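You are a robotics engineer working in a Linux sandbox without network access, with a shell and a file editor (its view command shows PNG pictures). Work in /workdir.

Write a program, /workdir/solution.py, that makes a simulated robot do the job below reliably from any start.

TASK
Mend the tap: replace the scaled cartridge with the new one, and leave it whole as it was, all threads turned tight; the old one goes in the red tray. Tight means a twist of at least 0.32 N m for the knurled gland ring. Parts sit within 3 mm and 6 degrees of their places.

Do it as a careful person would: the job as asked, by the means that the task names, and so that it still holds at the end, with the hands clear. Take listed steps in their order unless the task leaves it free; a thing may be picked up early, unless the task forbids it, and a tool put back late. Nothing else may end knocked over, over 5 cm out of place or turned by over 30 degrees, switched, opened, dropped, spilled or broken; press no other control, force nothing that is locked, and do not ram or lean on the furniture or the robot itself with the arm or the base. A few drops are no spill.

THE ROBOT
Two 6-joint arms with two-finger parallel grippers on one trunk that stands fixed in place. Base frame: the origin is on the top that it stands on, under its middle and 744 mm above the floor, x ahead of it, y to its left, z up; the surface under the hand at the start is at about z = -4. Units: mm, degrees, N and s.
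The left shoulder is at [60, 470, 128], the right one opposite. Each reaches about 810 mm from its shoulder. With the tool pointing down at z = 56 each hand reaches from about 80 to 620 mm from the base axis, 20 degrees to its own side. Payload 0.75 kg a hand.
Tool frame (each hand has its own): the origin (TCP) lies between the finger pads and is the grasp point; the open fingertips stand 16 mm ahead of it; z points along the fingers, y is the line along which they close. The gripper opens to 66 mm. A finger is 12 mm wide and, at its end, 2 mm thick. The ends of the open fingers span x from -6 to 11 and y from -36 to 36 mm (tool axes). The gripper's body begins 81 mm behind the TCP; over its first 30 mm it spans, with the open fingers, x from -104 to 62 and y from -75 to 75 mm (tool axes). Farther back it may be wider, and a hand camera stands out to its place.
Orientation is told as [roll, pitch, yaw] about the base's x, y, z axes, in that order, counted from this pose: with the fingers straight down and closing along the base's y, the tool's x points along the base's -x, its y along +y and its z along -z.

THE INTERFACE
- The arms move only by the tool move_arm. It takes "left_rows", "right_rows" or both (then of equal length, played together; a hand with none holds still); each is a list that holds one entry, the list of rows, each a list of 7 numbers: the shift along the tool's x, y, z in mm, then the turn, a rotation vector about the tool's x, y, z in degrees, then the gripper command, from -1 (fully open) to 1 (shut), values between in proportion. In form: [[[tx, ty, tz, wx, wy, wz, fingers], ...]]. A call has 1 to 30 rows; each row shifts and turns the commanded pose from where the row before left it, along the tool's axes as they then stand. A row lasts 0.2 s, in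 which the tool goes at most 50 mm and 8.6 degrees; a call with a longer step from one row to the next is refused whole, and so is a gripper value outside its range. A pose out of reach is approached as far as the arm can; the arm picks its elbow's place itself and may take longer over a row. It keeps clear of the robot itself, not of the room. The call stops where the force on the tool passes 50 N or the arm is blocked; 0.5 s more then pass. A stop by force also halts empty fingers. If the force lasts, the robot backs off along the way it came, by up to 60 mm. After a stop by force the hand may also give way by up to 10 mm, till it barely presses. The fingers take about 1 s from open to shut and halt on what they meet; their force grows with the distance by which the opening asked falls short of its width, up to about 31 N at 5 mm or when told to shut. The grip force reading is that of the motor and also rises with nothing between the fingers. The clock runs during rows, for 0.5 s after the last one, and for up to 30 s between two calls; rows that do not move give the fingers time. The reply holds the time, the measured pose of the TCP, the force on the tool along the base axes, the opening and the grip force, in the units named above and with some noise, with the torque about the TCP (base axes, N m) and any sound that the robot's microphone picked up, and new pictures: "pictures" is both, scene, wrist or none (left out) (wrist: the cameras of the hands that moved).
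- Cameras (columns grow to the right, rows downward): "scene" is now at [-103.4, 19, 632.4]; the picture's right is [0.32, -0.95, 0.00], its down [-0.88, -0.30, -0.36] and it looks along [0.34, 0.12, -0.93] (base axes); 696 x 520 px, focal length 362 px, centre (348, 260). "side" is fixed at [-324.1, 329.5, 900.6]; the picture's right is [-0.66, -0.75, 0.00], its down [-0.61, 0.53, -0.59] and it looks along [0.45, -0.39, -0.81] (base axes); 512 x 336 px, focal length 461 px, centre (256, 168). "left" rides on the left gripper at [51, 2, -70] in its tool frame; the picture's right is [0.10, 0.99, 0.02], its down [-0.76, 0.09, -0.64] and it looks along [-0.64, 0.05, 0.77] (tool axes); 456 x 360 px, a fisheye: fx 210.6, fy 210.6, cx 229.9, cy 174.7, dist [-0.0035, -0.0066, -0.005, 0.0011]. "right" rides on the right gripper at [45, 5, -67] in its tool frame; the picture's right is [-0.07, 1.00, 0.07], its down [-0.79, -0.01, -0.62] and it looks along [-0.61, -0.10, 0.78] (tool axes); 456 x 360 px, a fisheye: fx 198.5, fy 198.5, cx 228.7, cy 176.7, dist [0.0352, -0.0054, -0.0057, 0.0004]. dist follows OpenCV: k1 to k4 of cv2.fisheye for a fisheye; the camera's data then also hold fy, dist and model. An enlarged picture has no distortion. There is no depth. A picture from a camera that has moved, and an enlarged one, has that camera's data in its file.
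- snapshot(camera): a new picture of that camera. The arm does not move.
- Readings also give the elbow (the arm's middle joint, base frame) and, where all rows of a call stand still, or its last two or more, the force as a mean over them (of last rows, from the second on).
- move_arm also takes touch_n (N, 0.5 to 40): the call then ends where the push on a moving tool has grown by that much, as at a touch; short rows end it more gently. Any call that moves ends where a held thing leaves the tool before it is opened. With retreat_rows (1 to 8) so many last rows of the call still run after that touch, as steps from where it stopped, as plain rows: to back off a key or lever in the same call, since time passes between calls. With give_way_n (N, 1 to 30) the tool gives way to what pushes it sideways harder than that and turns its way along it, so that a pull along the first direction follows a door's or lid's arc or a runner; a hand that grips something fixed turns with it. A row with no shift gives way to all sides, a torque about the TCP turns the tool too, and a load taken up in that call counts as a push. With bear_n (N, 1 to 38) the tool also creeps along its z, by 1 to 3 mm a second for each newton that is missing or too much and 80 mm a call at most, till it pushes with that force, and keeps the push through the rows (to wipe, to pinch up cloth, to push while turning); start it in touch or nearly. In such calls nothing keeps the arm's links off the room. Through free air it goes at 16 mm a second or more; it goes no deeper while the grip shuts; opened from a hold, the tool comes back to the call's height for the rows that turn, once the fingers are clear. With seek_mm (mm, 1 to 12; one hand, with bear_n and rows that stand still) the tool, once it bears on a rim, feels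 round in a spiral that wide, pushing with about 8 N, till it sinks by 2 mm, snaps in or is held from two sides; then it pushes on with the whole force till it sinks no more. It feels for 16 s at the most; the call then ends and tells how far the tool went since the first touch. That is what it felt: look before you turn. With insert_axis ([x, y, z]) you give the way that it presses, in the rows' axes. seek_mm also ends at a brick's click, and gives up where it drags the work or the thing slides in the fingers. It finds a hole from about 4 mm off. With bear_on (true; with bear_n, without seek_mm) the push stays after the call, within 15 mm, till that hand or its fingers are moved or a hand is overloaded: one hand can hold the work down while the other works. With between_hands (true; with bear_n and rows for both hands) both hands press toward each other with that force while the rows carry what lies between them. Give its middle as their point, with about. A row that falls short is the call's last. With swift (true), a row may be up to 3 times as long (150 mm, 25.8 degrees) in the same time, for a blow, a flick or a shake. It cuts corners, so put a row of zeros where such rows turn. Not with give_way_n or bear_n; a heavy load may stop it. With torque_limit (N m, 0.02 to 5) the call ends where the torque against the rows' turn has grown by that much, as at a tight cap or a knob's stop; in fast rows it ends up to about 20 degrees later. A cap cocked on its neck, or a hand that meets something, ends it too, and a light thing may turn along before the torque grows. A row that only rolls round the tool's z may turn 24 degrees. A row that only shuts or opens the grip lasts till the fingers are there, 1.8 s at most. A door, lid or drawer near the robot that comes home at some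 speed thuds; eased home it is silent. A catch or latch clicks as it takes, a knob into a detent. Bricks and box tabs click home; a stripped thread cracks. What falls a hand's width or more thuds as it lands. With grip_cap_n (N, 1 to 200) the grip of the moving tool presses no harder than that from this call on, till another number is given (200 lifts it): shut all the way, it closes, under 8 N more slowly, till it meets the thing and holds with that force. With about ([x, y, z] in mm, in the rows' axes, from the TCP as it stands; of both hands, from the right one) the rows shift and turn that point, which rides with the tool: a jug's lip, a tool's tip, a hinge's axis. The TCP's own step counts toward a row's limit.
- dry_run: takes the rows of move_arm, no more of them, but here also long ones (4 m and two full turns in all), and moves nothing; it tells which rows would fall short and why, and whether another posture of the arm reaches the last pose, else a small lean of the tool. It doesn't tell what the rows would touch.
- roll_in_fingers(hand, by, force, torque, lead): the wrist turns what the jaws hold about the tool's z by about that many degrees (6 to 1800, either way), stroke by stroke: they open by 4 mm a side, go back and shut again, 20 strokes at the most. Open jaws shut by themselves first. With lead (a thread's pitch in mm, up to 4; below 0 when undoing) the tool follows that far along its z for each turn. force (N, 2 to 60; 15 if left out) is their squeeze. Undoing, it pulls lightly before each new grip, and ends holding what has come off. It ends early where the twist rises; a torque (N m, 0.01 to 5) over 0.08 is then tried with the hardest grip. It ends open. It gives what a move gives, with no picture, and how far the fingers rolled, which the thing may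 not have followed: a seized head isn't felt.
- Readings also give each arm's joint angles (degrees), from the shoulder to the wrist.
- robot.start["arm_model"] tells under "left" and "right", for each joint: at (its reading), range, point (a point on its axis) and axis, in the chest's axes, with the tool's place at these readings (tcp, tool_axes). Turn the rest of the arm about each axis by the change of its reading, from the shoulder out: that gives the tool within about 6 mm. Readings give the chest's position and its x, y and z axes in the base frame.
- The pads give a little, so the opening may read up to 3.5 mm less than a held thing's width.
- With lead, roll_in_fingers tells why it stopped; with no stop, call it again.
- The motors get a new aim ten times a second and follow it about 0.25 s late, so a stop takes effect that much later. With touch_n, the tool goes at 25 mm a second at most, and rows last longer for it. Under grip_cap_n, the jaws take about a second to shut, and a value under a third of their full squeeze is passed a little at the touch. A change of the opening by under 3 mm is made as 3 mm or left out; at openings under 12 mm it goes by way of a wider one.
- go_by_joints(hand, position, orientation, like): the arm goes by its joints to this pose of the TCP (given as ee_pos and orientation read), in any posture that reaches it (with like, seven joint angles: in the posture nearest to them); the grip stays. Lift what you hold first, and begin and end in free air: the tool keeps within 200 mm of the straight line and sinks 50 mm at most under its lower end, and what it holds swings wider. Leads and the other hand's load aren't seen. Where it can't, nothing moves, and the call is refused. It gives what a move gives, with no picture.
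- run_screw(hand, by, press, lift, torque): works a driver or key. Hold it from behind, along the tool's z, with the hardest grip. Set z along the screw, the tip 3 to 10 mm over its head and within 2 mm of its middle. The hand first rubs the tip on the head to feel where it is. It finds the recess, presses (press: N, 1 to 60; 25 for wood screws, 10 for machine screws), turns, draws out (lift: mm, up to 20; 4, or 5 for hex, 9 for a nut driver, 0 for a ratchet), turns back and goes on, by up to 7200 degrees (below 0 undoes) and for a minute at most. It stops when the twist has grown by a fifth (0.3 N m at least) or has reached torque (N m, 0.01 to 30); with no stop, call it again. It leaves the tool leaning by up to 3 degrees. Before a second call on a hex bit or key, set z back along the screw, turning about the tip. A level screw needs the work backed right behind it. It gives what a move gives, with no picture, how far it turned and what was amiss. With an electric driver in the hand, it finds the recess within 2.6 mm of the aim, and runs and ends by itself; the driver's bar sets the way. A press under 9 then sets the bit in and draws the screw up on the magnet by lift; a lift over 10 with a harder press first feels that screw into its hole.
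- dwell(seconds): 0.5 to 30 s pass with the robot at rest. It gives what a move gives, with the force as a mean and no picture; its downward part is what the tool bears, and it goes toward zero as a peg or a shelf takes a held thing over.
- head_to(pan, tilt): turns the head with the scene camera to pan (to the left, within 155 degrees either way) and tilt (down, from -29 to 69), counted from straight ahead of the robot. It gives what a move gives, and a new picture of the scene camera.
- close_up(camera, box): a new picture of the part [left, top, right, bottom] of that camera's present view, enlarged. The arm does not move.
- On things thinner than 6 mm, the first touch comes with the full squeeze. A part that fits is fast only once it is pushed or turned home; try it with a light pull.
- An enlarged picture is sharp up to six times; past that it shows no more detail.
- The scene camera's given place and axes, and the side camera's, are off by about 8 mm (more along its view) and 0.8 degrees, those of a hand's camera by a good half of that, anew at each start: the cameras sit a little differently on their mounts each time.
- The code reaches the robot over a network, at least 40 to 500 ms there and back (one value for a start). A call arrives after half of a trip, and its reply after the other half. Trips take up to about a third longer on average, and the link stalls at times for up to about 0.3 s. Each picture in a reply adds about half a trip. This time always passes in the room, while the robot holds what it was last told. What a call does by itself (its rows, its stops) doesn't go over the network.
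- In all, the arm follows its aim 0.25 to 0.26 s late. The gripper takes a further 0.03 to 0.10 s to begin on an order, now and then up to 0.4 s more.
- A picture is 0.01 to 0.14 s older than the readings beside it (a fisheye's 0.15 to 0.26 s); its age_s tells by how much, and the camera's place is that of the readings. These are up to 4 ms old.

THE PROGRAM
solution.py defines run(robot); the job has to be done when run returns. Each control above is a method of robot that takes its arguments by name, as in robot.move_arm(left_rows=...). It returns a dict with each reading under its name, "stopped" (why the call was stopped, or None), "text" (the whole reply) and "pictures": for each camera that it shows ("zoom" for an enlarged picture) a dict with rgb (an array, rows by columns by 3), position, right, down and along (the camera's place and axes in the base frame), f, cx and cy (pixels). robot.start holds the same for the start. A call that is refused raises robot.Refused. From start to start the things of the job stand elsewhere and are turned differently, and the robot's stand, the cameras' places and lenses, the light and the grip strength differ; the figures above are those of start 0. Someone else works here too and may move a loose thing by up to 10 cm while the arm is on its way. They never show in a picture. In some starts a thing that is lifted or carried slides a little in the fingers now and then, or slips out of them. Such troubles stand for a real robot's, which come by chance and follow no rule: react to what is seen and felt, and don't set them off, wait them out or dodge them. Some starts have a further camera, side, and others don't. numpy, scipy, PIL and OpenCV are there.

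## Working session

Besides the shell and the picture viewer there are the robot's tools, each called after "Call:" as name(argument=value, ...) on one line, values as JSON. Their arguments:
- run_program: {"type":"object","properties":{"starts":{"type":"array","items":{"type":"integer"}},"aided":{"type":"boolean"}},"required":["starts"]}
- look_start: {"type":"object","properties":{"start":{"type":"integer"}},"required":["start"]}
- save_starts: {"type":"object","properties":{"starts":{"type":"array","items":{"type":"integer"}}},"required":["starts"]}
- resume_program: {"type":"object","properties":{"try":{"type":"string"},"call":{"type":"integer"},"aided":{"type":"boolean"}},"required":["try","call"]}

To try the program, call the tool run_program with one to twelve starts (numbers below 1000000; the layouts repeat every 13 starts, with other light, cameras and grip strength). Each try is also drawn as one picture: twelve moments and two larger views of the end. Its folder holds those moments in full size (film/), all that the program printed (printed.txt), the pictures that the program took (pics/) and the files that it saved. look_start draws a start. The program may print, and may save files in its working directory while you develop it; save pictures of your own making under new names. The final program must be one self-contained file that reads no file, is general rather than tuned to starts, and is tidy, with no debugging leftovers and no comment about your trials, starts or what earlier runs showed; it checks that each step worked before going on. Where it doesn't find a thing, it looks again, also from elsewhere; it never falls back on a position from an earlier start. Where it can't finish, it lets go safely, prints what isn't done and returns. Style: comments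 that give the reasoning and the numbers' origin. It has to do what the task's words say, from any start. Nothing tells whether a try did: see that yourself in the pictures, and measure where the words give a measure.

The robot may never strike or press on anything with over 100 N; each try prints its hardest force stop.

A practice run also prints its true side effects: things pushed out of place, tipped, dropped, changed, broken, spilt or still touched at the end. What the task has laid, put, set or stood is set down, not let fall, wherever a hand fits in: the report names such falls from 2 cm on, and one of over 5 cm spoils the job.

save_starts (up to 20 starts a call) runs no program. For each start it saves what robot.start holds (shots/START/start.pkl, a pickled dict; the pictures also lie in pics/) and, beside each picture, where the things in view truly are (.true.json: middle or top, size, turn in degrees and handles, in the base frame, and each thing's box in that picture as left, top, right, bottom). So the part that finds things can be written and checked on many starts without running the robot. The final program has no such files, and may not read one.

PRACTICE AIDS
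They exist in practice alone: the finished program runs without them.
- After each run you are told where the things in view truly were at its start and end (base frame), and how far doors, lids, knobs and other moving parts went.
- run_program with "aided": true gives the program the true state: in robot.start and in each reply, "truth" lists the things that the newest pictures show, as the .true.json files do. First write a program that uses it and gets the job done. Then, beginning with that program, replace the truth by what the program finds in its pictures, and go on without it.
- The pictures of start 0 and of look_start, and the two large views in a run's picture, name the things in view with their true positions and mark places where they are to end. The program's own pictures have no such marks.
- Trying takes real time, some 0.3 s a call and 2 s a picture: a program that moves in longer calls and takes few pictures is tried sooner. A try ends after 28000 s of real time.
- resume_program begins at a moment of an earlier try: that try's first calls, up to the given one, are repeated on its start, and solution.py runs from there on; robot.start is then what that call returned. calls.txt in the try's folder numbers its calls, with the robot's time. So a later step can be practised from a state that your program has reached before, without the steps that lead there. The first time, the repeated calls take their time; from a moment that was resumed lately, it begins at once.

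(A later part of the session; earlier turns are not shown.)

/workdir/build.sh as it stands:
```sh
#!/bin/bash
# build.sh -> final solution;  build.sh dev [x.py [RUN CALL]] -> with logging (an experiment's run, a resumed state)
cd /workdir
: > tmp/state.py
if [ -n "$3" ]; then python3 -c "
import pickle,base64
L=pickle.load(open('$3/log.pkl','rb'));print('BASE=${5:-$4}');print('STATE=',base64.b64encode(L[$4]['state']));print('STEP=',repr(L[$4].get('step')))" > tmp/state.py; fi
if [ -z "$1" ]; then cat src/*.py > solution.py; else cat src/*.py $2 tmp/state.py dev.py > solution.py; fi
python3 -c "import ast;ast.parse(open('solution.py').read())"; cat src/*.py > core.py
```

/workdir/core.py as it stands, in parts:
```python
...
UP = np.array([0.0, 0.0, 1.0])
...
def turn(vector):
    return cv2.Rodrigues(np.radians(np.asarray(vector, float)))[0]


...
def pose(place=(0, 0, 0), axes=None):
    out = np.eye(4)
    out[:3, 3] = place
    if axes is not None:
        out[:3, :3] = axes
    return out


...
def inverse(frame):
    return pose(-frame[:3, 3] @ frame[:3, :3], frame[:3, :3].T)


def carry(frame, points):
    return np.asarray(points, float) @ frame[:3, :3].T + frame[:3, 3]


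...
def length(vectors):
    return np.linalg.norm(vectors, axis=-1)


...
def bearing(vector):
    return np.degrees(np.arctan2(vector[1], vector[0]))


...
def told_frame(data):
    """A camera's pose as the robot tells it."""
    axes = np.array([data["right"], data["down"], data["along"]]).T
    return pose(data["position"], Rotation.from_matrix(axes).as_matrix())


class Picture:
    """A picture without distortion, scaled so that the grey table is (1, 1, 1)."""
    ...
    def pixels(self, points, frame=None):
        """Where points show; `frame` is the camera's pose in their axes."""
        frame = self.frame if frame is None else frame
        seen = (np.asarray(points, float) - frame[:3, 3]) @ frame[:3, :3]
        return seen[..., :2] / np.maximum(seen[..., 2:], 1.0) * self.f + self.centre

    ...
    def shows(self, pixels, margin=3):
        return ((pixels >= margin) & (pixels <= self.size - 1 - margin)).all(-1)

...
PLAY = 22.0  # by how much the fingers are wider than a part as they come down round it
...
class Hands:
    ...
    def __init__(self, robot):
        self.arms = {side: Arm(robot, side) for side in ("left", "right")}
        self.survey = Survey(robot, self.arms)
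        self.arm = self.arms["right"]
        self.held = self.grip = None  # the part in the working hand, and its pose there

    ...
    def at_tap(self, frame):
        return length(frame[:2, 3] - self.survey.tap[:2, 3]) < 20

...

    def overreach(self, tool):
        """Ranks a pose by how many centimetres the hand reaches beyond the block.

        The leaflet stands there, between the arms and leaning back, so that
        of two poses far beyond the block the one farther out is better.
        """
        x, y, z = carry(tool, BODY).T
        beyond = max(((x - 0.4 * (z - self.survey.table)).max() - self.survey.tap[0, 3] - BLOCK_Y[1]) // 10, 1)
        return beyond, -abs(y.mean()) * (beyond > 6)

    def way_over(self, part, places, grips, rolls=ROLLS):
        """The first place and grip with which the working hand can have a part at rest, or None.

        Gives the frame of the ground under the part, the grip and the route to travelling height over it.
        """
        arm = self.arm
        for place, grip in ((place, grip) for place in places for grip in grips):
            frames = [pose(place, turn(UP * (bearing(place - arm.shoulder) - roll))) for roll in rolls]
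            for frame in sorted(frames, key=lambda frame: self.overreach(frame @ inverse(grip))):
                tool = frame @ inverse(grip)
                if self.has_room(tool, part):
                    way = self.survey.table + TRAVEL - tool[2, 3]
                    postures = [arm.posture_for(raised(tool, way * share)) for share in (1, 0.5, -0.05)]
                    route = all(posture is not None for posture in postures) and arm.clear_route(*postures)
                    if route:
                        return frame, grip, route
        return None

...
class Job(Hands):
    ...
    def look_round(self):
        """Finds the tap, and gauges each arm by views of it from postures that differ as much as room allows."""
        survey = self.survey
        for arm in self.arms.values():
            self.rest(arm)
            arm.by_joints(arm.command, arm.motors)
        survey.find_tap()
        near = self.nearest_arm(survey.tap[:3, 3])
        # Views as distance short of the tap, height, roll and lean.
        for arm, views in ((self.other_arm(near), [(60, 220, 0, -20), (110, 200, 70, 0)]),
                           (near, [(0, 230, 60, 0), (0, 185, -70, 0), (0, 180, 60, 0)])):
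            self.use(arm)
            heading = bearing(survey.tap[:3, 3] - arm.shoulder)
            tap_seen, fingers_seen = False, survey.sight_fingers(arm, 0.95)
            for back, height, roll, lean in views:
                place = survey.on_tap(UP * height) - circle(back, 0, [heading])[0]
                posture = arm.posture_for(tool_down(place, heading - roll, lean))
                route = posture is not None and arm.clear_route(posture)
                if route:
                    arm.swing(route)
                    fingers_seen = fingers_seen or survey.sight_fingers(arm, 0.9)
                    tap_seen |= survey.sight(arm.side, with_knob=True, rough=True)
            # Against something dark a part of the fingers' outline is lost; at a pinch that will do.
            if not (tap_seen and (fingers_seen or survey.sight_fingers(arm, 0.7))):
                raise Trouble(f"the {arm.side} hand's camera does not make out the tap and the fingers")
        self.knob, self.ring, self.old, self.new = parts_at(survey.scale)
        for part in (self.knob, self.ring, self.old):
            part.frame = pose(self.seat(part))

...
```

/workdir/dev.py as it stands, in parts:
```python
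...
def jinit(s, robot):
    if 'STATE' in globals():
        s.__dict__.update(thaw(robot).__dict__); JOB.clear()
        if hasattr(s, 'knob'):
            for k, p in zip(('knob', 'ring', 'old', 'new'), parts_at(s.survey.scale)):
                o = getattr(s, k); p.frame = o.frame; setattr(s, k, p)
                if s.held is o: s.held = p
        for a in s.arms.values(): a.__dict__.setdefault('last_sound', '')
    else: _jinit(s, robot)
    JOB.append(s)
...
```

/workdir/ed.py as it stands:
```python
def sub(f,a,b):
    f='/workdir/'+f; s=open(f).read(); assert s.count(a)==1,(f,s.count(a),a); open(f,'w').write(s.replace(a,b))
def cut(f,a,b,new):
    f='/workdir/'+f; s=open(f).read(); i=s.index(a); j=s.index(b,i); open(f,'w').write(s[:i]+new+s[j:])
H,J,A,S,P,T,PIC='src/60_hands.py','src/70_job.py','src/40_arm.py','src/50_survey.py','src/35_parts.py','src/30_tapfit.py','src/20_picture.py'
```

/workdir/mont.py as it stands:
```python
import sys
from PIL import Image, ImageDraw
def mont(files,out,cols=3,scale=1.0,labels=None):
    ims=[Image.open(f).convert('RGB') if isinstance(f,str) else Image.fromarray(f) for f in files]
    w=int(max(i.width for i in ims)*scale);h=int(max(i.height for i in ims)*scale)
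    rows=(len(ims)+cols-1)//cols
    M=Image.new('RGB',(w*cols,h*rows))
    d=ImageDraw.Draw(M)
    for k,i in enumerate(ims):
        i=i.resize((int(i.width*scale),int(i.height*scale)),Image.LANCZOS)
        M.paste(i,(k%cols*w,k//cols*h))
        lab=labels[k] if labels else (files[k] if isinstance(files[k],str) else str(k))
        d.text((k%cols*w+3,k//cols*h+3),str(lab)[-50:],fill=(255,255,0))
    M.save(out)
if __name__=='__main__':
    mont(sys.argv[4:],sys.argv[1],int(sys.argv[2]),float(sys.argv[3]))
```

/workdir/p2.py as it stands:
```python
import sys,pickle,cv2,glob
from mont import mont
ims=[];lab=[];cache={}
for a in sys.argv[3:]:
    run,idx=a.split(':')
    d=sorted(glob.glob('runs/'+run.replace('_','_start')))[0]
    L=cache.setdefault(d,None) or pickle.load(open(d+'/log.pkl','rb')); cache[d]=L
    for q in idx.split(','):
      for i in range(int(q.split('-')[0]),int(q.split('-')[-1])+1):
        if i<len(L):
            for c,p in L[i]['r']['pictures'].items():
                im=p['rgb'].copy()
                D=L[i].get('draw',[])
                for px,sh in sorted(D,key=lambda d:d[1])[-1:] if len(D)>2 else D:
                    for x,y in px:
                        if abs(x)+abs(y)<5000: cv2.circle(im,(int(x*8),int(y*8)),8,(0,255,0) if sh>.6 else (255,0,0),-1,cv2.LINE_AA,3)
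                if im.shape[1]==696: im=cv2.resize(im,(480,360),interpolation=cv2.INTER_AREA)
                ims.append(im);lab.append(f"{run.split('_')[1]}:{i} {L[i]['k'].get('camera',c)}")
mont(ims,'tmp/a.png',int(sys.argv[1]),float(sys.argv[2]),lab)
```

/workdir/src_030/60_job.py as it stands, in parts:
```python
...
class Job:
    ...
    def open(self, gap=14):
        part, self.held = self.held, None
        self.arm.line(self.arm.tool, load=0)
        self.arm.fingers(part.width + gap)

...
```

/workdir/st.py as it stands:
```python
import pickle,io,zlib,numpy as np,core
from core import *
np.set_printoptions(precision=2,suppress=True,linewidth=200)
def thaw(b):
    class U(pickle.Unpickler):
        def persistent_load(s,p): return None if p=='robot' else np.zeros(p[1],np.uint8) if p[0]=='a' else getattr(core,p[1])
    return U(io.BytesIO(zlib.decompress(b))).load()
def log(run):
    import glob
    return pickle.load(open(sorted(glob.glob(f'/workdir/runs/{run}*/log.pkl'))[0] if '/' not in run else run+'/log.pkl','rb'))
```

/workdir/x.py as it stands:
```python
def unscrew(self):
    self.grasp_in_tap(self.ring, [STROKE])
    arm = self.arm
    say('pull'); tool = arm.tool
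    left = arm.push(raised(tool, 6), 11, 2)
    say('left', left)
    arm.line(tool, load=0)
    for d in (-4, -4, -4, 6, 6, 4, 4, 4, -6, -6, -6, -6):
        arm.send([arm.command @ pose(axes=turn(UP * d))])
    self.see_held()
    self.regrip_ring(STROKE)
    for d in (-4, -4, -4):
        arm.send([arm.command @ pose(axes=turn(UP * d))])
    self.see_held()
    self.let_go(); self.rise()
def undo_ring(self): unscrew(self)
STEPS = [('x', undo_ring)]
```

View /workdir/runs/059_start1300/film.png

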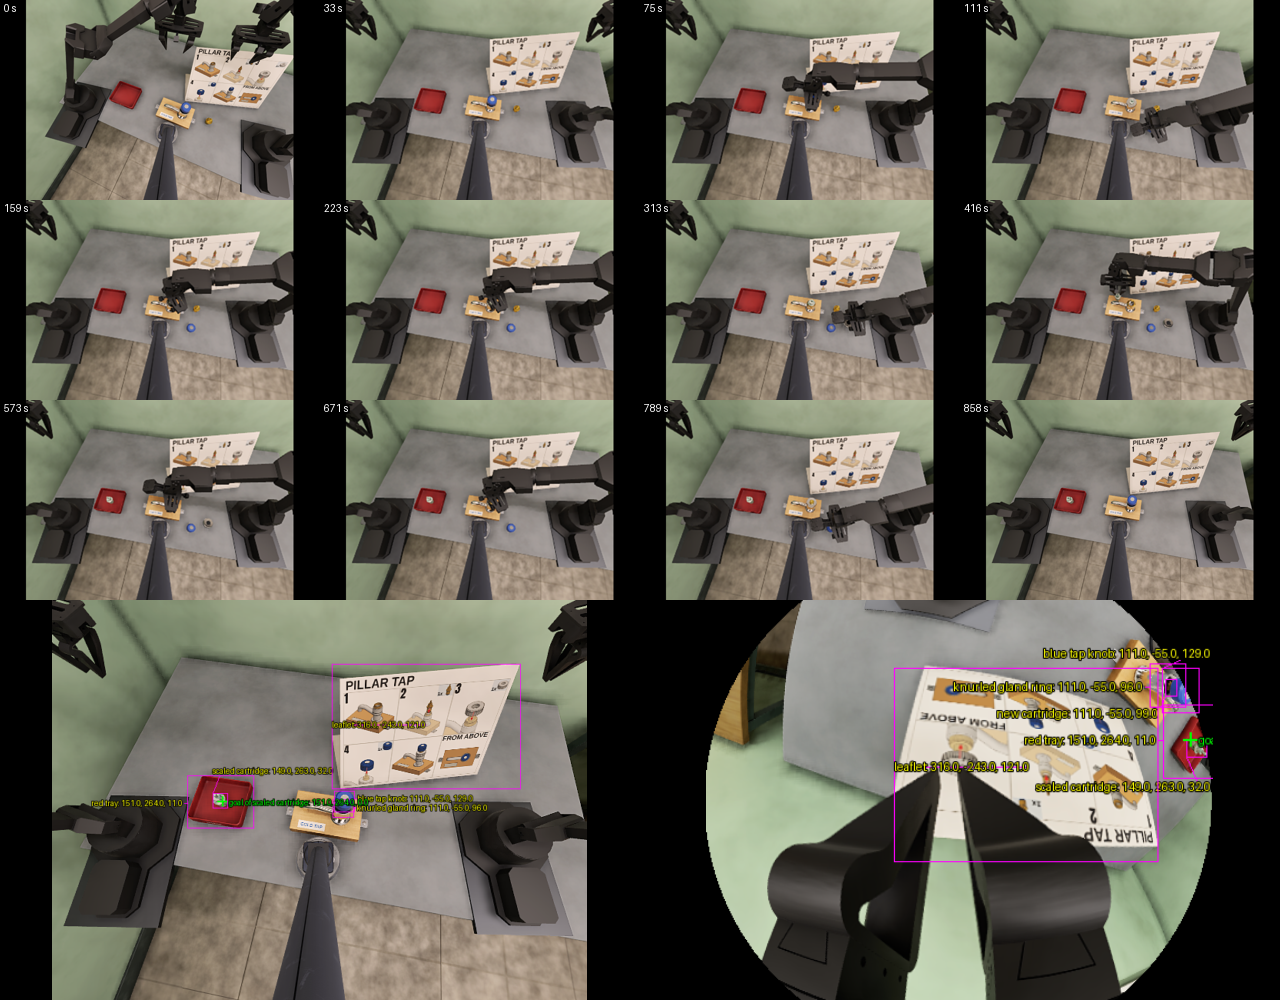

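```bash
cd /workdir && grep "SEE.*\(knob\|new\)" runs/058_start221/out.txt | cut -c1-40 | tr '\n' ';'; head -c 600 runs/059_start1300/calls.txt
```

```text
[35]    SEE in_tap knob share 0.78 moved;[52]    SEE held knob share 0.75 moved [;[57]    SEE held knob share 0.91 moved [;[264]    SEE loose new share 0.18 moved ;[265]    SEE loose new share 0.74 moved ;[271]    SEE loose new share 0.76 moved ;[273]    SEE loose new share 0.76 moved ;[277]    SEE loose new share 0.79 moved ;[280]    SEE held new share 0.82 moved [;[285]    SEE held new share 0.83 moved [;[287]    SEE held new share 0.62 moved [;[419]    SEE loose knob share 0.83 moved;[425]    SEE loose knob share 0.77 moved;[427]    SEE loose knob share 0.81 moved;[436]    SEE loose knob share 0.83 moved;[439]    SEE held knob share 0.84 moved ;[444]    SEE held knob share 0.75 moved ;[446]    SEE held knob share 0.77 moved ;1 0.2 s dry_run
2 5.2 s move_arm
3 6.3 s go_by_joints
4 6.6 s dry_run
5 11.0 s move_arm
6 12.1 s go_by_joints
7 13.5 s head_to
8 14.0 s close_up
9 14.6 s close_up
10 15.2 s dry_run
11 21.2 s move_arm
12 21.5 s close_up
13 22.2 s dry_run
14 26.4 s move_arm
15 26.8 s close_up
16 27.4 s dry_run
17 33.2 s move_arm
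18 33.5 s close_up
19 34.3 s dry_run
20 39.9 s move_arm
21 40.2 s close_up
22 41.1 s dry_run
23 46.9 s move_arm
24 47.3 s close_up
25 48.0 s dry_run
26 53.8 s move_arm
27 54.1 s close_up
28 54.8 s dry_run
29 60.4 s move_arm
30 60.7 s close_up
31 62.1 s move_arm
32 62.5 s dry_run
33 67.9 
```

```bash
cd /workdir && rm -f tmp/a.png; python3 p2.py 4 0.7 058_221:419-419 058_221:427-427 058_221:265-265 058_221:273-273
```

```text
(no output)
```

View /workdir/tmp/a.png

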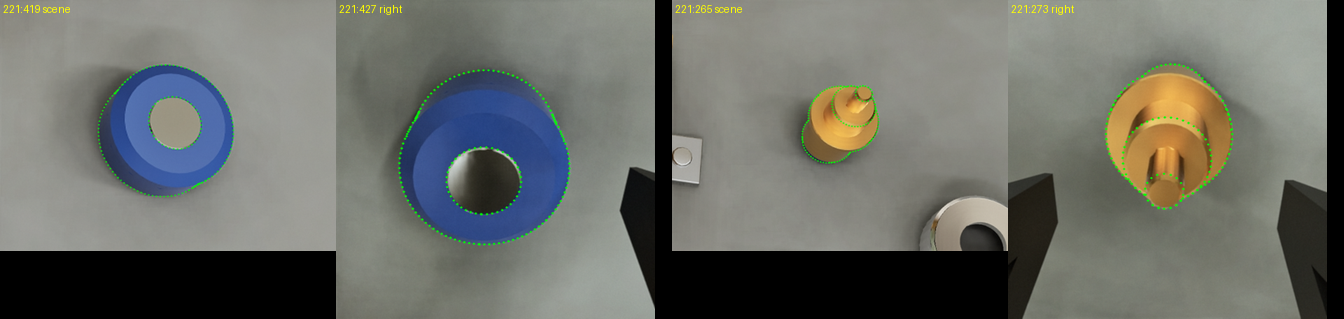

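Call:
run_program(starts=[1312,20417,31858,47203,58931,60244,71569,83012,94677,105338,216790,327145])

```text
start 1312: the program ran to its end; ended at 662 s after 471 calls; force stops 0; side effects: none; picture: runs/060_start1312/film.png
truly, at the start (base frame, mm): new cartridge middle [127.0, -345.0, 32.0], turned -115.0 degrees; knurled gland ring middle [128.0, -122.0, 100.0], turned -2.0 degrees; blue tap knob middle [128.0, -122.0, 132.0], turned -93.0 degrees; red tray top [128.0, 156.0, 3.0], turned -61.0 degrees; leaflet middle [401.0, -256.0, 136.0], turned -109.0 degrees
truly, at the end (base frame, mm): new cartridge middle [128.0, -121.0, 102.0], turned -100.0 degrees; knurled gland ring middle [128.0, -122.0, 100.0], turned -90.0 degrees; blue tap knob middle [128.0, -122.0, 132.0], turned -92.0 degrees; scaled cartridge middle [126.0, 150.0, 36.0], turned 74.0 degrees; red tray top [128.0, 154.0, 3.0], turned -61.0 degrees; leaflet middle [401.0, -256.0, 136.0], turned -109.0 degrees; red tray middle [128.0, 154.0, 14.0], turned -61.0 degrees
The tap is mended.

start 20417: the program ran to its end; ended at 827 s after 558 calls; force stops 0; side effects: none; picture: runs/060_start20417/film.png
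truly, at the start (base frame, mm): new cartridge middle [145.0, -345.0, 28.0], turned -105.0 degrees; knurled gland ring middle [130.0, -104.0, 96.0], turned -88.0 degrees; blue tap knob middle [130.0, -104.0, 129.0], turned -88.0 degrees; red tray top [188.0, 110.0, -1.0], turned -100.0 degrees; leaflet middle [363.0, -194.0, 123.0], turned -70.0 degrees
truly, at the end (base frame, mm): new cartridge middle [130.0, -104.0, 99.0], turned -102.0 degrees; knurled gland ring middle [130.0, -104.0, 96.0], turned -2.0 degrees; blue tap knob middle [130.0, -104.0, 129.0], turned -84.0 degrees; scaled cartridge middle [186.0, 108.0, 15.0], turned 154.0 degrees; red tray top [188.0, 110.0, -1.0], turned -100.0 degrees; leaflet middle [388.0, -200.0, 123.0], turned -76.0 degrees; red tray middle [188.0, 110.0, 10.0], turned -100.0 degrees
Trouble: stopped in row 10 (left hand): the held thing left the tool; the commanded pose is now the measured one
Trouble: the gland ring is not where it was
Trouble: the right hand has landed on something
The tap is mended.

start 31858: the program ran to its end; ended at 821 s after 464 calls; force stops 0; side effects: none; picture: runs/060_start31858/film.png
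truly, at the start (base frame, mm): new cartridge middle [141.0, -292.0, 24.0], turned -99.0 degrees; knurled gland ring middle [119.0, -126.0, 89.0], turned 15.0 degrees; blue tap knob middle [119.0, -126.0, 119.0], turned -90.0 degrees; red tray top [80.0, 201.0, -3.0], turned -50.0 degrees; leaflet middle [379.0, -126.0, 123.0], turned -105.0 degrees
truly, at the end (base frame, mm): new cartridge middle [119.0, -126.0, 91.0], turned -96.0 degrees; knurled gland ring middle [119.0, -126.0, 88.0], turned -20.0 degrees; blue tap knob middle [119.0, -126.0, 119.0], turned -84.0 degrees; scaled cartridge middle [78.0, 202.0, 28.0], turned 58.0 degrees; red tray top [80.0, 201.0, -3.0], turned -50.0 degrees; leaflet middle [379.0, -126.0, 123.0], turned -105.0 degrees; red tray middle [80.0, 201.0, 9.0], turned -50.0 degrees
The tap is mended.

start 47203: the program ran to its end; ended at 642 s after 435 calls; force stops 0; side effects: none; picture: runs/060_start47203/film.png
truly, at the start (base frame, mm): new cartridge middle [110.0, -191.0, 28.0], turned -107.0 degrees; knurled gland ring middle [111.0, -55.0, 96.0], turned -99.0 degrees; blue tap knob middle [111.0, -55.0, 129.0], turned -99.0 degrees; red tray top [151.0, 264.0, 0.0], turned -98.0 degrees; leaflet middle [316.0, -243.0, 121.0], turned -82.0 degrees; red tray middle [151.0, 264.0, 11.0], turned -98.0 degrees
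truly, at the end (base frame, mm): new cartridge middle [98.0, -238.0, 12.0], turned -22.0 degrees; knurled gland ring middle [-48.0, -202.0, 19.0], turned -142.0 degrees; blue tap knob middle [12.0, -163.0, 8.0], turned -75.0 degrees; scaled cartridge middle [111.0, -55.0, 99.0], turned -99.0 degrees; red tray top [151.0, 264.0, 0.0], turned -98.0 degrees; leaflet middle [316.0, -243.0, 121.0], turned -82.0 degrees; red tray middle [151.0, 264.0, 11.0], turned -98.0 degrees
Trouble: stopped in row 11 (right hand): the held thing left the tool; the commanded pose is now the measured one
Trouble: the fingers missed the gland ring
Trouble: the fingers missed the gland ring
Trouble: the fingers missed the gland ring
Trouble: the fingers missed the gland ring
Trouble: the fingers missed the gland ring
Trouble: the fingers missed the gland ring
Trouble: the fingers missed the gland ring
Not done: take the gland ring off; put the old cartridge in the red tray; fit the new cartridge; screw the gland ring tight; press the knob on; leave the old cartridge in the red tray

start 58931: the program ran to its end; ended at 898 s after 500 calls; force stops 0; side effects: none; picture: runs/060_start58931/film.png
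truly, at the start (base frame, mm): new cartridge middle [158.0, -313.0, 22.0], turned -94.0 degrees; knurled gland ring middle [137.0, -90.0, 88.0], turned 109.0 degrees; blue tap knob middle [137.0, -90.0, 119.0], turned -81.0 degrees; red tray top [48.0, 228.0, -6.0], turned -111.0 degrees; leaflet middle [358.0, -244.0, 125.0], turned -69.0 degrees
truly, at the end (base frame, mm): new cartridge middle [137.0, -90.0, 90.0], turned -95.0 degrees; knurled gland ring middle [137.0, -90.0, 87.0], turned 84.0 degrees; blue tap knob middle [137.0, -90.0, 119.0], turned -81.0 degrees; scaled cartridge middle [47.0, 228.0, 26.0], turned -105.0 degrees; red tray top [48.0, 228.0, -6.0], turned -111.0 degrees; leaflet middle [358.0, -244.0, 125.0], turned -69.0 degrees; red tray middle [48.0, 228.0, 5.0], turned -111.0 degrees
The tap is mended.

start 60244: the program ran to its end; ended at 742 s after 484 calls; force stops 0; side effects: none; picture: runs/060_start60244/film.png
truly, at the start (base frame, mm): new cartridge middle [158.0, -313.0, 22.0], turned -94.0 degrees; knurled gland ring middle [137.0, -90.0, 88.0], turned 109.0 degrees; blue tap knob middle [137.0, -90.0, 119.0], turned -81.0 degrees; red tray top [48.0, 228.0, -6.0], turned -111.0 degrees; leaflet middle [358.0, -244.0, 125.0], turned -69.0 degrees
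truly, at the end (base frame, mm): new cartridge middle [137.0, -90.0, 90.0], turned -96.0 degrees; knurled gland ring middle [137.0, -90.0, 87.0], turned -33.0 degrees; blue tap knob middle [137.0, -90.0, 119.0], turned -82.0 degrees; scaled cartridge middle [45.0, 228.0, 26.0], turned 96.0 degrees; red tray top [48.0, 228.0, -6.0], turned -111.0 degrees; leaflet middle [358.0, -244.0, 125.0], turned -69.0 degrees; red tray middle [48.0, 228.0, 5.0], turned -111.0 degrees
The tap is mended.

start 71569: the program ran to its end; ended at 774 s after 505 calls; force stops 0; side effects: none; picture: runs/060_start71569/film.png
truly, at the start (base frame, mm): new cartridge middle [5.0, -339.0, 23.0], turned -99.0 degrees; knurled gland ring middle [114.0, -108.0, 90.0], turned -91.0 degrees; blue tap knob middle [114.0, -108.0, 122.0], turned -91.0 degrees; red tray top [110.0, 204.0, -5.0], turned -86.0 degrees; leaflet middle [342.0, -169.0, 121.0], turned -84.0 degrees
truly, at the end (base frame, mm): new cartridge middle [114.0, -109.0, 93.0], turned -132.0 degrees; knurled gland ring middle [114.0, -108.0, 90.0], turned -120.0 degrees; blue tap knob middle [114.0, -108.0, 122.0], turned -100.0 degrees; scaled cartridge middle [107.0, 199.0, 27.0], turned -43.0 degrees; red tray top [110.0, 204.0, -5.0], turned -86.0 degrees; leaflet middle [342.0, -169.0, 121.0], turned -84.0 degrees; red tray middle [110.0, 204.0, 6.0], turned -86.0 degrees
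The tap is mended.

start 83012: the program ran to its end; ended at 743 s after 490 calls; force stops 0; side effects: none; picture: runs/060_start83012/film.png
truly, at the start (base frame, mm): new cartridge middle [145.0, -345.0, 28.0], turned -105.0 degrees; knurled gland ring middle [130.0, -104.0, 96.0], turned -88.0 degrees; blue tap knob middle [130.0, -104.0, 129.0], turned -88.0 degrees; scaled cartridge middle [130.0, -104.0, 99.0], turned -88.0 degrees; red tray top [188.0, 110.0, -1.0], turned -100.0 degrees; leaflet middle [363.0, -194.0, 123.0], turned -70.0 degrees
truly, at the end (base frame, mm): new cartridge middle [131.0, -105.0, 99.0], turned -101.0 degrees; knurled gland ring middle [130.0, -104.0, 96.0], turned -47.0 degrees; blue tap knob middle [130.0, -104.0, 129.0], turned -88.0 degrees; scaled cartridge middle [186.0, 108.0, 32.0], turned 65.0 degrees; red tray top [188.0, 110.0, -1.0], turned -100.0 degrees; leaflet middle [363.0, -194.0, 123.0], turned -70.0 degrees; red tray middle [188.0, 110.0, 10.0], turned -100.0 degrees
The tap is mended.

start 94677: the program ran to its end; ended at 790 s after 547 calls; force stops 0; side effects: none; picture: runs/060_start94677/film.png
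truly, at the start (base frame, mm): new cartridge middle [177.0, -262.0, 30.0], turned -100.0 degrees; knurled gland ring middle [139.0, -121.0, 100.0], turned -27.0 degrees; blue tap knob middle [139.0, -121.0, 131.0], turned -88.0 degrees; scaled cartridge middle [139.0, -121.0, 101.0], turned -88.0 degrees; red tray top [58.0, 172.0, 2.0], turned -86.0 degrees; leaflet middle [359.0, -267.0, 131.0], turned -89.0 degrees
truly, at the end (base frame, mm): new cartridge middle [140.0, -121.0, 101.0], turned 66.0 degrees; knurled gland ring middle [139.0, -121.0, 98.0], turned -38.0 degrees; blue tap knob middle [139.0, -121.0, 131.0], turned -86.0 degrees; scaled cartridge middle [51.0, 168.0, 34.0], turned 78.0 degrees; red tray top [58.0, 172.0, 2.0], turned -86.0 degrees; leaflet middle [359.0, -267.0, 131.0], turned -89.0 degrees
Trouble: the gland ring is not where it was
The tap is mended.

start 105338: the program ran to its end; ended at 689 s after 447 calls; force stops 0; side effects: none; picture: runs/060_start105338/film.png
truly, at the start (base frame, mm): new cartridge middle [127.0, -345.0, 32.0], turned -115.0 degrees; knurled gland ring middle [128.0, -122.0, 100.0], turned -2.0 degrees; blue tap knob middle [128.0, -122.0, 132.0], turned -93.0 degrees; red tray top [128.0, 156.0, 3.0], turned -61.0 degrees; leaflet middle [401.0, -256.0, 136.0], turned -109.0 degrees
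truly, at the end (base frame, mm): new cartridge middle [128.0, -122.0, 102.0], turned -98.0 degrees; knurled gland ring middle [128.0, -122.0, 99.0], turned -97.0 degrees; blue tap knob middle [128.0, -122.0, 132.0], turned -90.0 degrees; scaled cartridge middle [124.0, 155.0, 36.0], turned 69.0 degrees; red tray top [128.0, 156.0, 3.0], turned -61.0 degrees; leaflet middle [401.0, -256.0, 136.0], turned -109.0 degrees; red tray middle [128.0, 156.0, 14.0], turned -61.0 degrees
The tap is mended.

start 216790: the program ran to its end; ended at 835 s after 550 calls; force stops 0; side effects: none; picture: runs/060_start216790/film.png
truly, at the start (base frame, mm): new cartridge middle [158.0, -313.0, 22.0], turned -94.0 degrees; knurled gland ring middle [137.0, -90.0, 88.0], turned 109.0 degrees; blue tap knob middle [137.0, -90.0, 119.0], turned -81.0 degrees; red tray top [48.0, 228.0, -6.0], turned -111.0 degrees; leaflet middle [358.0, -244.0, 125.0], turned -69.0 degrees
truly, at the end (base frame, mm): new cartridge middle [137.0, -90.0, 90.0], turned -93.0 degrees; knurled gland ring middle [137.0, -90.0, 87.0], turned 74.0 degrees; blue tap knob middle [137.0, -90.0, 119.0], turned -81.0 degrees; scaled cartridge middle [46.0, 227.0, 26.0], turned 98.0 degrees; red tray top [48.0, 228.0, -6.0], turned -111.0 degrees; leaflet middle [358.0, -244.0, 125.0], turned -69.0 degrees; red tray middle [48.0, 228.0, 5.0], turned -111.0 degrees
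Trouble: stopped in row 5 (left hand): the held thing left the tool; the commanded pose is now the measured one
Trouble: stopped in row 5 (right hand): the held thing left the tool; the commanded pose is now the measured one
The tap is mended.

start 327145: the program ran to its end; ended at 718 s after 494 calls; force stops 0; side effects: none; picture: runs/060_start327145/film.png
truly, at the start (base frame, mm): new cartridge middle [110.0, -191.0, 28.0], turned -107.0 degrees; knurled gland ring middle [111.0, -55.0, 96.0], turned -99.0 degrees; blue tap knob middle [111.0, -55.0, 129.0], turned -99.0 degrees; red tray top [151.0, 264.0, 0.0], turned -98.0 degrees; leaflet middle [316.0, -243.0, 121.0], turned -82.0 degrees; red tray middle [151.0, 264.0, 11.0], turned -98.0 degrees
truly, at the end (base frame, mm): new cartridge middle [111.0, -55.0, 99.0], turned -44.0 degrees; knurled gland ring middle [111.0, -55.0, 96.0], turned -81.0 degrees; blue tap knob middle [111.0, -55.0, 129.0], turned -99.0 degrees; scaled cartridge middle [150.0, 261.0, 32.0], turned 82.0 degrees; red tray top [151.0, 264.0, 0.0], turned -98.0 degrees; leaflet middle [316.0, -243.0, 121.0], turned -82.0 degrees; red tray middle [151.0, 264.0, 11.0], turned -98.0 degrees
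The tap is mended.
```

```bash
cd /workdir && cp solution.py final_060.py; python3 - <<'E'
import glob,re
seen=set();n=0
for f in sorted(glob.glob('runs/*/out.txt')):
    t=open(f).read().split('\n'); n+=any('===== look_round' in l for l in t)
    for i,l in enumerate(t):
        if 'TROUBLE' in l and ('left the tool' in l or 'has left the' in l):
            step=re.search(r"\['(\w+)'",l).group(1)
            key={'undo_ring':'knurled','screw_ring':'knurled','pull_knob':'blue','push_knob':'blue'}.get(step)
            if not key: continue
            tr=[m.group(0) for x in t[i:] if 'TRUTH' in x for m in [re.search(key+r':\[[^]]*\] y\S+ t\S+',x)] if m]
            pos=re.search(r'\[[^]]*\]',t[i-1][6:]).group(0)
            print(f[5:-8],l[l.rindex('['):].replace("'",''),' '.join(pos.split()),tr[1:2] or tr[:1])
print(n)
E
```

```text
043_start139 [undo_ring, take_off, set_down, go_over] [144.5 127.2 180.5] ['knurled:[615, 252, 3] y2 t180']
043_start144 [undo_ring, take_off, set_down, go_over] [ 37.2 -133.5 176.9] ['knurled:[-31, -120, 15] y84 t90']
048_start155 [undo_ring, take_off, unscrew, lift_off] [ 132.1 -121.5 130.8] ['knurled:[128, -122, 104] y55 t0']
048_start155 [undo_ring, take_off, unscrew, roll_to] [ 100.1 -124.2 115.6] ['knurled:[2, -124, 8] y-111 t0']
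048_start159 [undo_ring, take_off, unscrew, lift_off] [113.5 -38.8 184.4] ['knurled:[119, -40, 104] y25 t0']
048_start159 [undo_ring, take_off, unscrew, roll_to] [ 84.1 -42.2 117.3] ['knurled:[127, -180, 8] y-101 t0']
051_start175 [screw_ring, bring, fetch, pick_up] [ -5.6 -175.3 93.8] ['knurled:[116, -125, 87] y104 t0']
052_start180 [screw_ring, bring, fetch, pick_up] [ 18.7 -192.6 92.7] ['knurled:[139, -121, 98] y9 t0']
052_start182 [undo_ring, take_off, unscrew, lift_off] [113.3 -54.6 179.5] ['knurled:[51, -256, 4] y58 t0']
052_start184 [screw_ring, bring, fetch, pick_up] [ 26.1 -178.4 142. ] ['knurled:[137, -90, 87] y64 t0']
053_start191 [undo_ring, take_off, set_down, line] [ 27.1 277. 85.4] ['knurled:[0, 311, 3] y-5 t0']
053_start194 [undo_ring, take_off, unscrew, lift_off] [ 131.6 -117.2 138.6] ['knurled:[3, -183, 8] y-62 t0']
053_start198 [undo_ring, take_off, unscrew, lift_off] [117.7 -34.4 179.5] ['knurled:[122, -176, 8] y160 t0']
055_start202 [screw_ring, bring, fetch, pick_up] [ 14.4 -180.6 93.6] ['knurled:[130, -104, 96] y-65 t0']
057_start214 [screw_ring, bring, fetch, pick_up] [ -6.6 -176.3 127. ] ['knurled:[116, -125, 87] y98 t0']
161
```

```bash
cd /workdir && echo "DEVTRIES=3" > x6.py; ./build.sh dev x6.py
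```

```text
(no output)
```

Call:
run_program(starts=[47203,20417], aided=true)

```text
start 47203: the program ran to its end; ended at 725 s after 462 calls; force stops 0; side effects: none; picture: runs/061_start47203/film.png
truly, at the start (base frame, mm): new cartridge middle [110.0, -191.0, 28.0], turned -107.0 degrees; knurled gland ring middle [111.0, -55.0, 96.0], turned -99.0 degrees; blue tap knob middle [111.0, -55.0, 129.0], turned -99.0 degrees; red tray top [151.0, 264.0, 0.0], turned -98.0 degrees; leaflet middle [316.0, -243.0, 121.0], turned -82.0 degrees; red tray middle [151.0, 264.0, 11.0], turned -98.0 degrees
truly, at the end (base frame, mm): new cartridge middle [111.0, -55.0, 99.0], turned -44.0 degrees; knurled gland ring middle [111.0, -55.0, 96.0], turned -83.0 degrees; blue tap knob middle [111.0, -55.0, 129.0], turned -104.0 degrees; scaled cartridge middle [150.0, 263.0, 32.0], turned 79.0 degrees; red tray top [151.0, 264.0, 0.0], turned -98.0 degrees; leaflet middle [316.0, -243.0, 121.0], turned -82.0 degrees; red tray middle [151.0, 264.0, 11.0], turned -98.0 degrees
The tap is mended.

start 20417: the program ran to its end; ended at 745 s after 511 calls; force stops 0; side effects: none; picture: runs/061_start20417/film.png
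truly, at the start (base frame, mm): new cartridge middle [145.0, -345.0, 28.0], turned -105.0 degrees; knurled gland ring middle [130.0, -104.0, 96.0], turned -88.0 degrees; blue tap knob middle [130.0, -104.0, 129.0], turned -88.0 degrees; red tray top [188.0, 110.0, -1.0], turned -100.0 degrees; leaflet middle [363.0, -194.0, 123.0], turned -70.0 degrees
truly, at the end (base frame, mm): new cartridge middle [130.0, -105.0, 99.0], turned -102.0 degrees; knurled gland ring middle [130.0, -104.0, 96.0], turned -43.0 degrees; blue tap knob middle [130.0, -104.0, 129.0], turned -85.0 degrees; scaled cartridge middle [186.0, 107.0, 32.0], turned 64.0 degrees; red tray top [188.0, 109.0, -1.0], turned -100.0 degrees; leaflet middle [363.0, -194.0, 123.0], turned -70.0 degrees; red tray middle [188.0, 109.0, 10.0], turned -100.0 degrees
349 screw_ring Trouble: the gland ring is not where it was
The tap is mended.
```

```bash
cd /workdir && ls runs/060_start47203/pics | grep png | sed -n 28,50p | tr '\n' ' '; echo; ls runs/060_start20417/pics | grep png | tail -52 | tr '\n' ' '; ls runs/060_start20417/film; cat mont.py | head -12
```

```text
150_zoom.png 163_zoom.png 188_zoom.png 196_zoom.png 197_zoom.png 198_zoom.png 199_zoom.png 200_zoom.png 201_zoom.png 204_zoom.png 205_zoom.png 206_zoom.png 207_zoom.png 208_zoom.png 214_zoom.png 215_zoom.png 216_zoom.png 217_zoom.png 225_zoom.png 226_zoom.png 239_zoom.png 240_zoom.png 241_zoom.png 
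303_zoom.png 305_zoom.png 310_zoom.png 314_zoom.png 319_zoom.png 321_zoom.png 343_scene.png 344_zoom.png 345_zoom.png 351_zoom.png 353_zoom.png 357_zoom.png 360_zoom.png 364_zoom.png 365_zoom.png 368_zoom.png 416_zoom.png 417_zoom.png 423_zoom.png 425_zoom.png 429_zoom.png 430_zoom.png 431_zoom.png 432_zoom.png 439_zoom.png 441_zoom.png 447_zoom.png 448_zoom.png 454_zoom.png 456_zoom.png 462_zoom.png 465_zoom.png 469_zoom.png 470_zoom.png 472_zoom.png 489_zoom.png 499_zoom.png 508_zoom.png 515_zoom.png 523_zoom.png 529_zoom.png 542_zoom.png 548_zoom.png 549_zoom.png 555_zoom.png 557_zoom.png 560_zoom.png 563_zoom.png 568_zoom.png 569_zoom.png 571_zoom.png 610_scene.png 00_0s.png
01_37s.png
02_72s.png
03_112s.png
04_163s.png
05_233s.png
06_350s.png
07_457s.png
08_568s.png
09_663s.png
10_777s.png
11_827s.png
import sys
from PIL import Image, ImageDraw
def mont(files,out,cols=3,scale=1.0,labels=None):
    ims=[Image.open(f).convert('RGB') if isinstance(f,str) else Image.fromarray(f) for f in files]
    w=int(max(i.width for i in ims)*scale);h=int(max(i.height for i in ims)*scale)
    rows=(len(ims)+cols-1)//cols
    M=Image.new('RGB',(w*cols,h*rows))
    d=ImageDraw.Draw(M)
    for k,i in enumerate(ims):
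        i=i.resize((int(i.width*scale),int(i.height*scale)),Image.LANCZOS)
        M.paste(i,(k%cols*w,k//cols*h))
        lab=labels[k] if labels else (files[k] if isinstance(files[k],str) else str(k))
```

```bash
cd /workdir && cp final_060.py solution.py; rm -f tmp/a.png; python3 - <<'E'
from mont import mont
f=[f'runs/060_start47203/pics/{n}_zoom.png' for n in (198,204)]+[f'runs/060_start20417/pics/{n}_zoom.png' for n in (429,439,441,447)]
mont(f,'tmp/a.png',3,0.62,[x[13:] for x in f])
E
sed -n 415,440p runs/060_start20417/calls.txt | cut -c1-120 | tr '\n' ';'
```

```text
415 597.9 s move_arm;416 598.0 s close_up;417 600.0 s move_arm;418 601.7 s move_arm;419 601.8 s close_up;420 605.5 s move_arm;421 605.6 s dry_run;422 612.2 s move_arm;423 612.3 s close_up;424 612.7 s close_up;425 614.9 s move_arm;426 615.0 s close_up;427 616.1 s move_arm;428 617.3 s move_arm;429 618.5 s move_arm;430 619.7 s move_arm;431 620.9 s move_arm;432 622.1 s move_arm;433 623.2 s move_arm;434 624.2 s move_arm;435 625.2 s move_arm;436 626.1 s move_arm;437 627.1 s move_arm;438 628.4 s move_arm;439 629.5 s move_arm;440 630.7 s move_arm;
```

View /workdir/tmp/a.png

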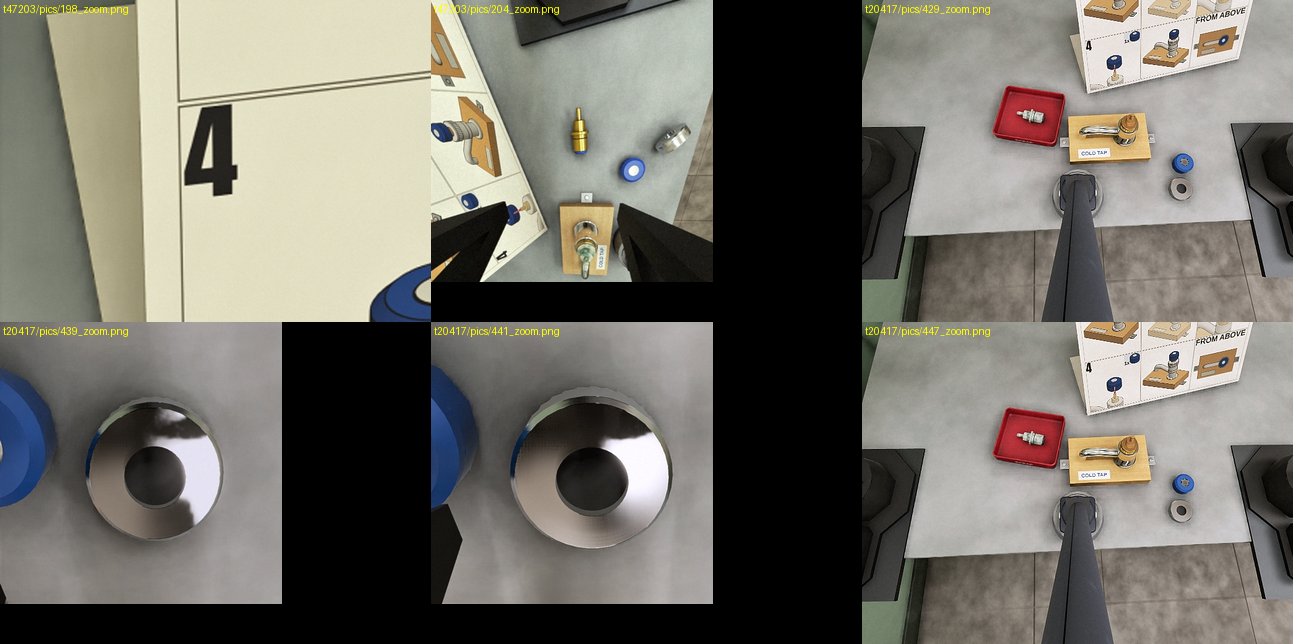

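```bash
cd /workdir && rm -f tmp/a.png; python3 - <<'E'
from mont import mont
import glob,json
f=[x for x in sorted(glob.glob('runs/060_start20417/pics/*.png')) if 275<=int(x.split('/')[-1][:3])<=321]
print([x.split('/')[-1][:3] for x in f])
mont(f,'tmp/a.png',6,0.32,[x[-12:-4] for x in f])
E
```

```text
['280', '282', '285', '288', '295', '296', '297', '303', '305', '310', '314', '319', '321']
```

View /workdir/tmp/a.png

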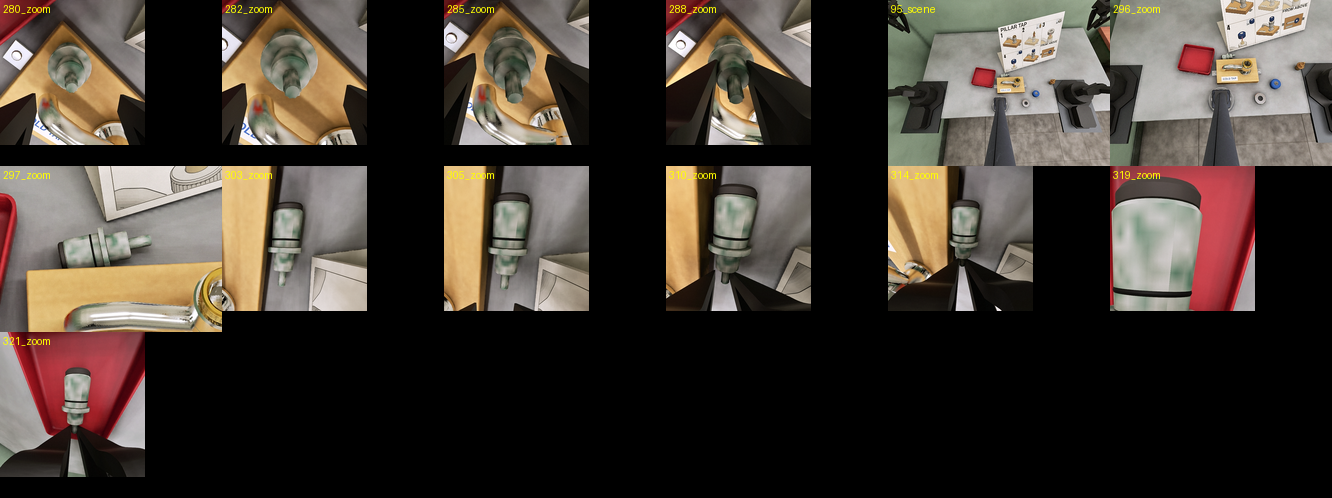

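```bash
cd /workdir && python3 - <<'E'
from ed import *
sub(H,'''    def overreach(self, tool):''','''    def is_crowded(self, tool, part):
        """Whether a finger, open for a part, would come down on another one; 15 mm cover its thickness."""
        pads = carry(tool, np.outer([-0.5, 0.5], [0, part.width + PLAY, 0]))
        middles = [(carry(other.frame, UP * other.height / 2), other.radius) for other in self.parts
                   if other is not part and other.frame is not None and not self.at_tap(other.frame)]
        return any(length((pads - middle)[:, :2]).min() < radius + 15 for middle, radius in middles)

    def overreach(self, tool):''')
sub(H,'''            frames = [pose(place, turn(UP * (bearing(place - arm.shoulder) - roll))) for roll in rolls]
            for frame in sorted(frames, key=lambda frame: self.overreach(frame @ inverse(grip))):
                tool = frame @ inverse(grip)
''','''            tools = [pose(place, turn(UP * (bearing(place - arm.shoulder) - roll))) @ inverse(grip) for roll in rolls]
            for tool in sorted(tools, key=lambda tool: (self.is_crowded(tool, part), self.overreach(tool))):
''')
sub(H,'''                        return frame, grip, route
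''','''                        return tool @ grip, grip, route
''')
sub(H,'''        self.held = self.grip = None''','''        self.parts = ()
        self.held = self.grip = None''')
sub(J,'self.knob, self.ring, self.old, self.new = parts_at','self.parts = self.knob, self.ring, self.old, self.new = parts_at')
sub('dev.py',"        for a in s.arms.values(): a.__dict__","        s.parts = (s.knob, s.ring, s.old, s.new) if hasattr(s, 'knob') else ()\n        for a in s.arms.values(): a.__dict__")
E
./build.sh; grep -n "TROUBLE\|=====" runs/043_start144/out.txt | head -6 | cut -c1-100; python3 - <<'E'
from st import *
L=log('043_start144')
i0=[i for i,e in enumerate(L) if e.get('step')=='undo_ring'][1]
for i in range(i0,i0+30):
    e=L[i]
    if e['n']=='close_up':
        p=Picture(e['r']['pictures']['zoom'],e['frame']); px=p.pixels(np.array([[-31,-120,15.]]))
        print(i,e['k']['camera'],round(p.f),px[0].round(),p.shows(px)[0],end='; ')
E
ls runs/060_start47203/pics | sed -n 57,66p; cat runs/060_start47203/pics/196_zoom.json; sed -n 186,200p runs/060_start47203/calls.txt | tr '\n' ';'
```

```text
3:[0] ===== look_round
23:[24] ===== pull_knob
64:[67] ===== undo_ring
171:[176] TROUBLE stopped in row 12 (right hand): the held thing left the tool; the commanded pose i
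175:[178] ===== undo_ring
202:[209] TROUBLE the fingers missed the gland ring ['undo_ring', 'take_off', 'unscrew', 'grasp_in_t
180 scene 457 [444. 341.] True; 181 scene 457 [444. 341.] True; 182 scene 3446 [411. 288.] True; 183 scene 3372 [2150.  191.] False; 184 scene 3372 [2930.  180.] False; 186 right 256 [410. 303.] True; 187 right 1601 [ 514. -216.] False; 188 right 1431 [183. 157.] True; 189 right 862 [726. 844.] False; 192 left 263 [ 69. 443.] True; 193 left 1701 [-19. 515.] False; 194 left 1685 [-111.  762.] False; 195 left 1701 [165. 699.] False; 196 left 1701 [462. 359.] False; 197 left 1701 [461. 237.] False; 198 left 1622 [108. 858.] False; 204 right 377 [-104.  235.] False; 205 right 775 [-382.  -52.] False; 163_zoom.json
163_zoom.png
188_zoom.json
188_zoom.png
196_zoom.json
196_zoom.png
197_zoom.json
197_zoom.png
198_zoom.json
198_zoom.png
{"position": [-99.1, -0.1, 633.3], "right": [-0.0015, -1.0, 0.0], "down": [-0.927, 0.0014, -0.3752], "along": [0.3752, -0.0006, -0.927], "f": 457.9, "cx": 348.7, "cy": 216.0, "age_s": 0.05}186 286.7 s move_arm;187 286.9 s dry_run;188 293.5 s move_arm;189 295.6 s move_arm;190 295.7 s close_up;191 296.2 s close_up;192 299.2 s move_arm;193 300.9 s move_arm;194 302.1 s move_arm;195 303.6 s move_arm;196 304.6 s move_arm;197 306.9 s move_arm;198 309.2 s move_arm;199 309.3 s dry_run;200 316.0 s move_arm;
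```

```bash
cd /workdir && rm -f tmp/a.png; cat > x7.py <<'E'
from st import *
from mont import mont
import glob,json
from PIL import Image
L=log('043_start144')
ims=[];lab=[]
for i in (182,188): ims.append(L[i]['r']['pictures']['zoom']['rgb']); lab.append(str(i))
for f in sorted(glob.glob('runs/060_start47203/pics/*.json')):
    n=int(f.split('/')[-1][:3])
    if 196<=n<=217:
        d=json.load(open(f)); d['rgb']=np.array(Image.open(f[:-4]+'png').convert('RGB'))
        p=Picture(d,told_frame(d)); px=p.pixels(np.array([[-48,-202,19.]]))
        if p.shows(px)[0]:
            x,y=px[0].astype(int); r=int(p.f/12)
            ims.append(cv2.resize(d['rgb'][max(y-r,0):y+r,max(x-r,0):x+r],(400,400),interpolation=cv2.INTER_CUBIC) if p.f<600 else d['rgb']); lab.append(f'{n} f{p.f}')
mont(ims,'tmp/a.png',5,0.55,lab)
E
python3 x7.py
```

```text
(no output)
```

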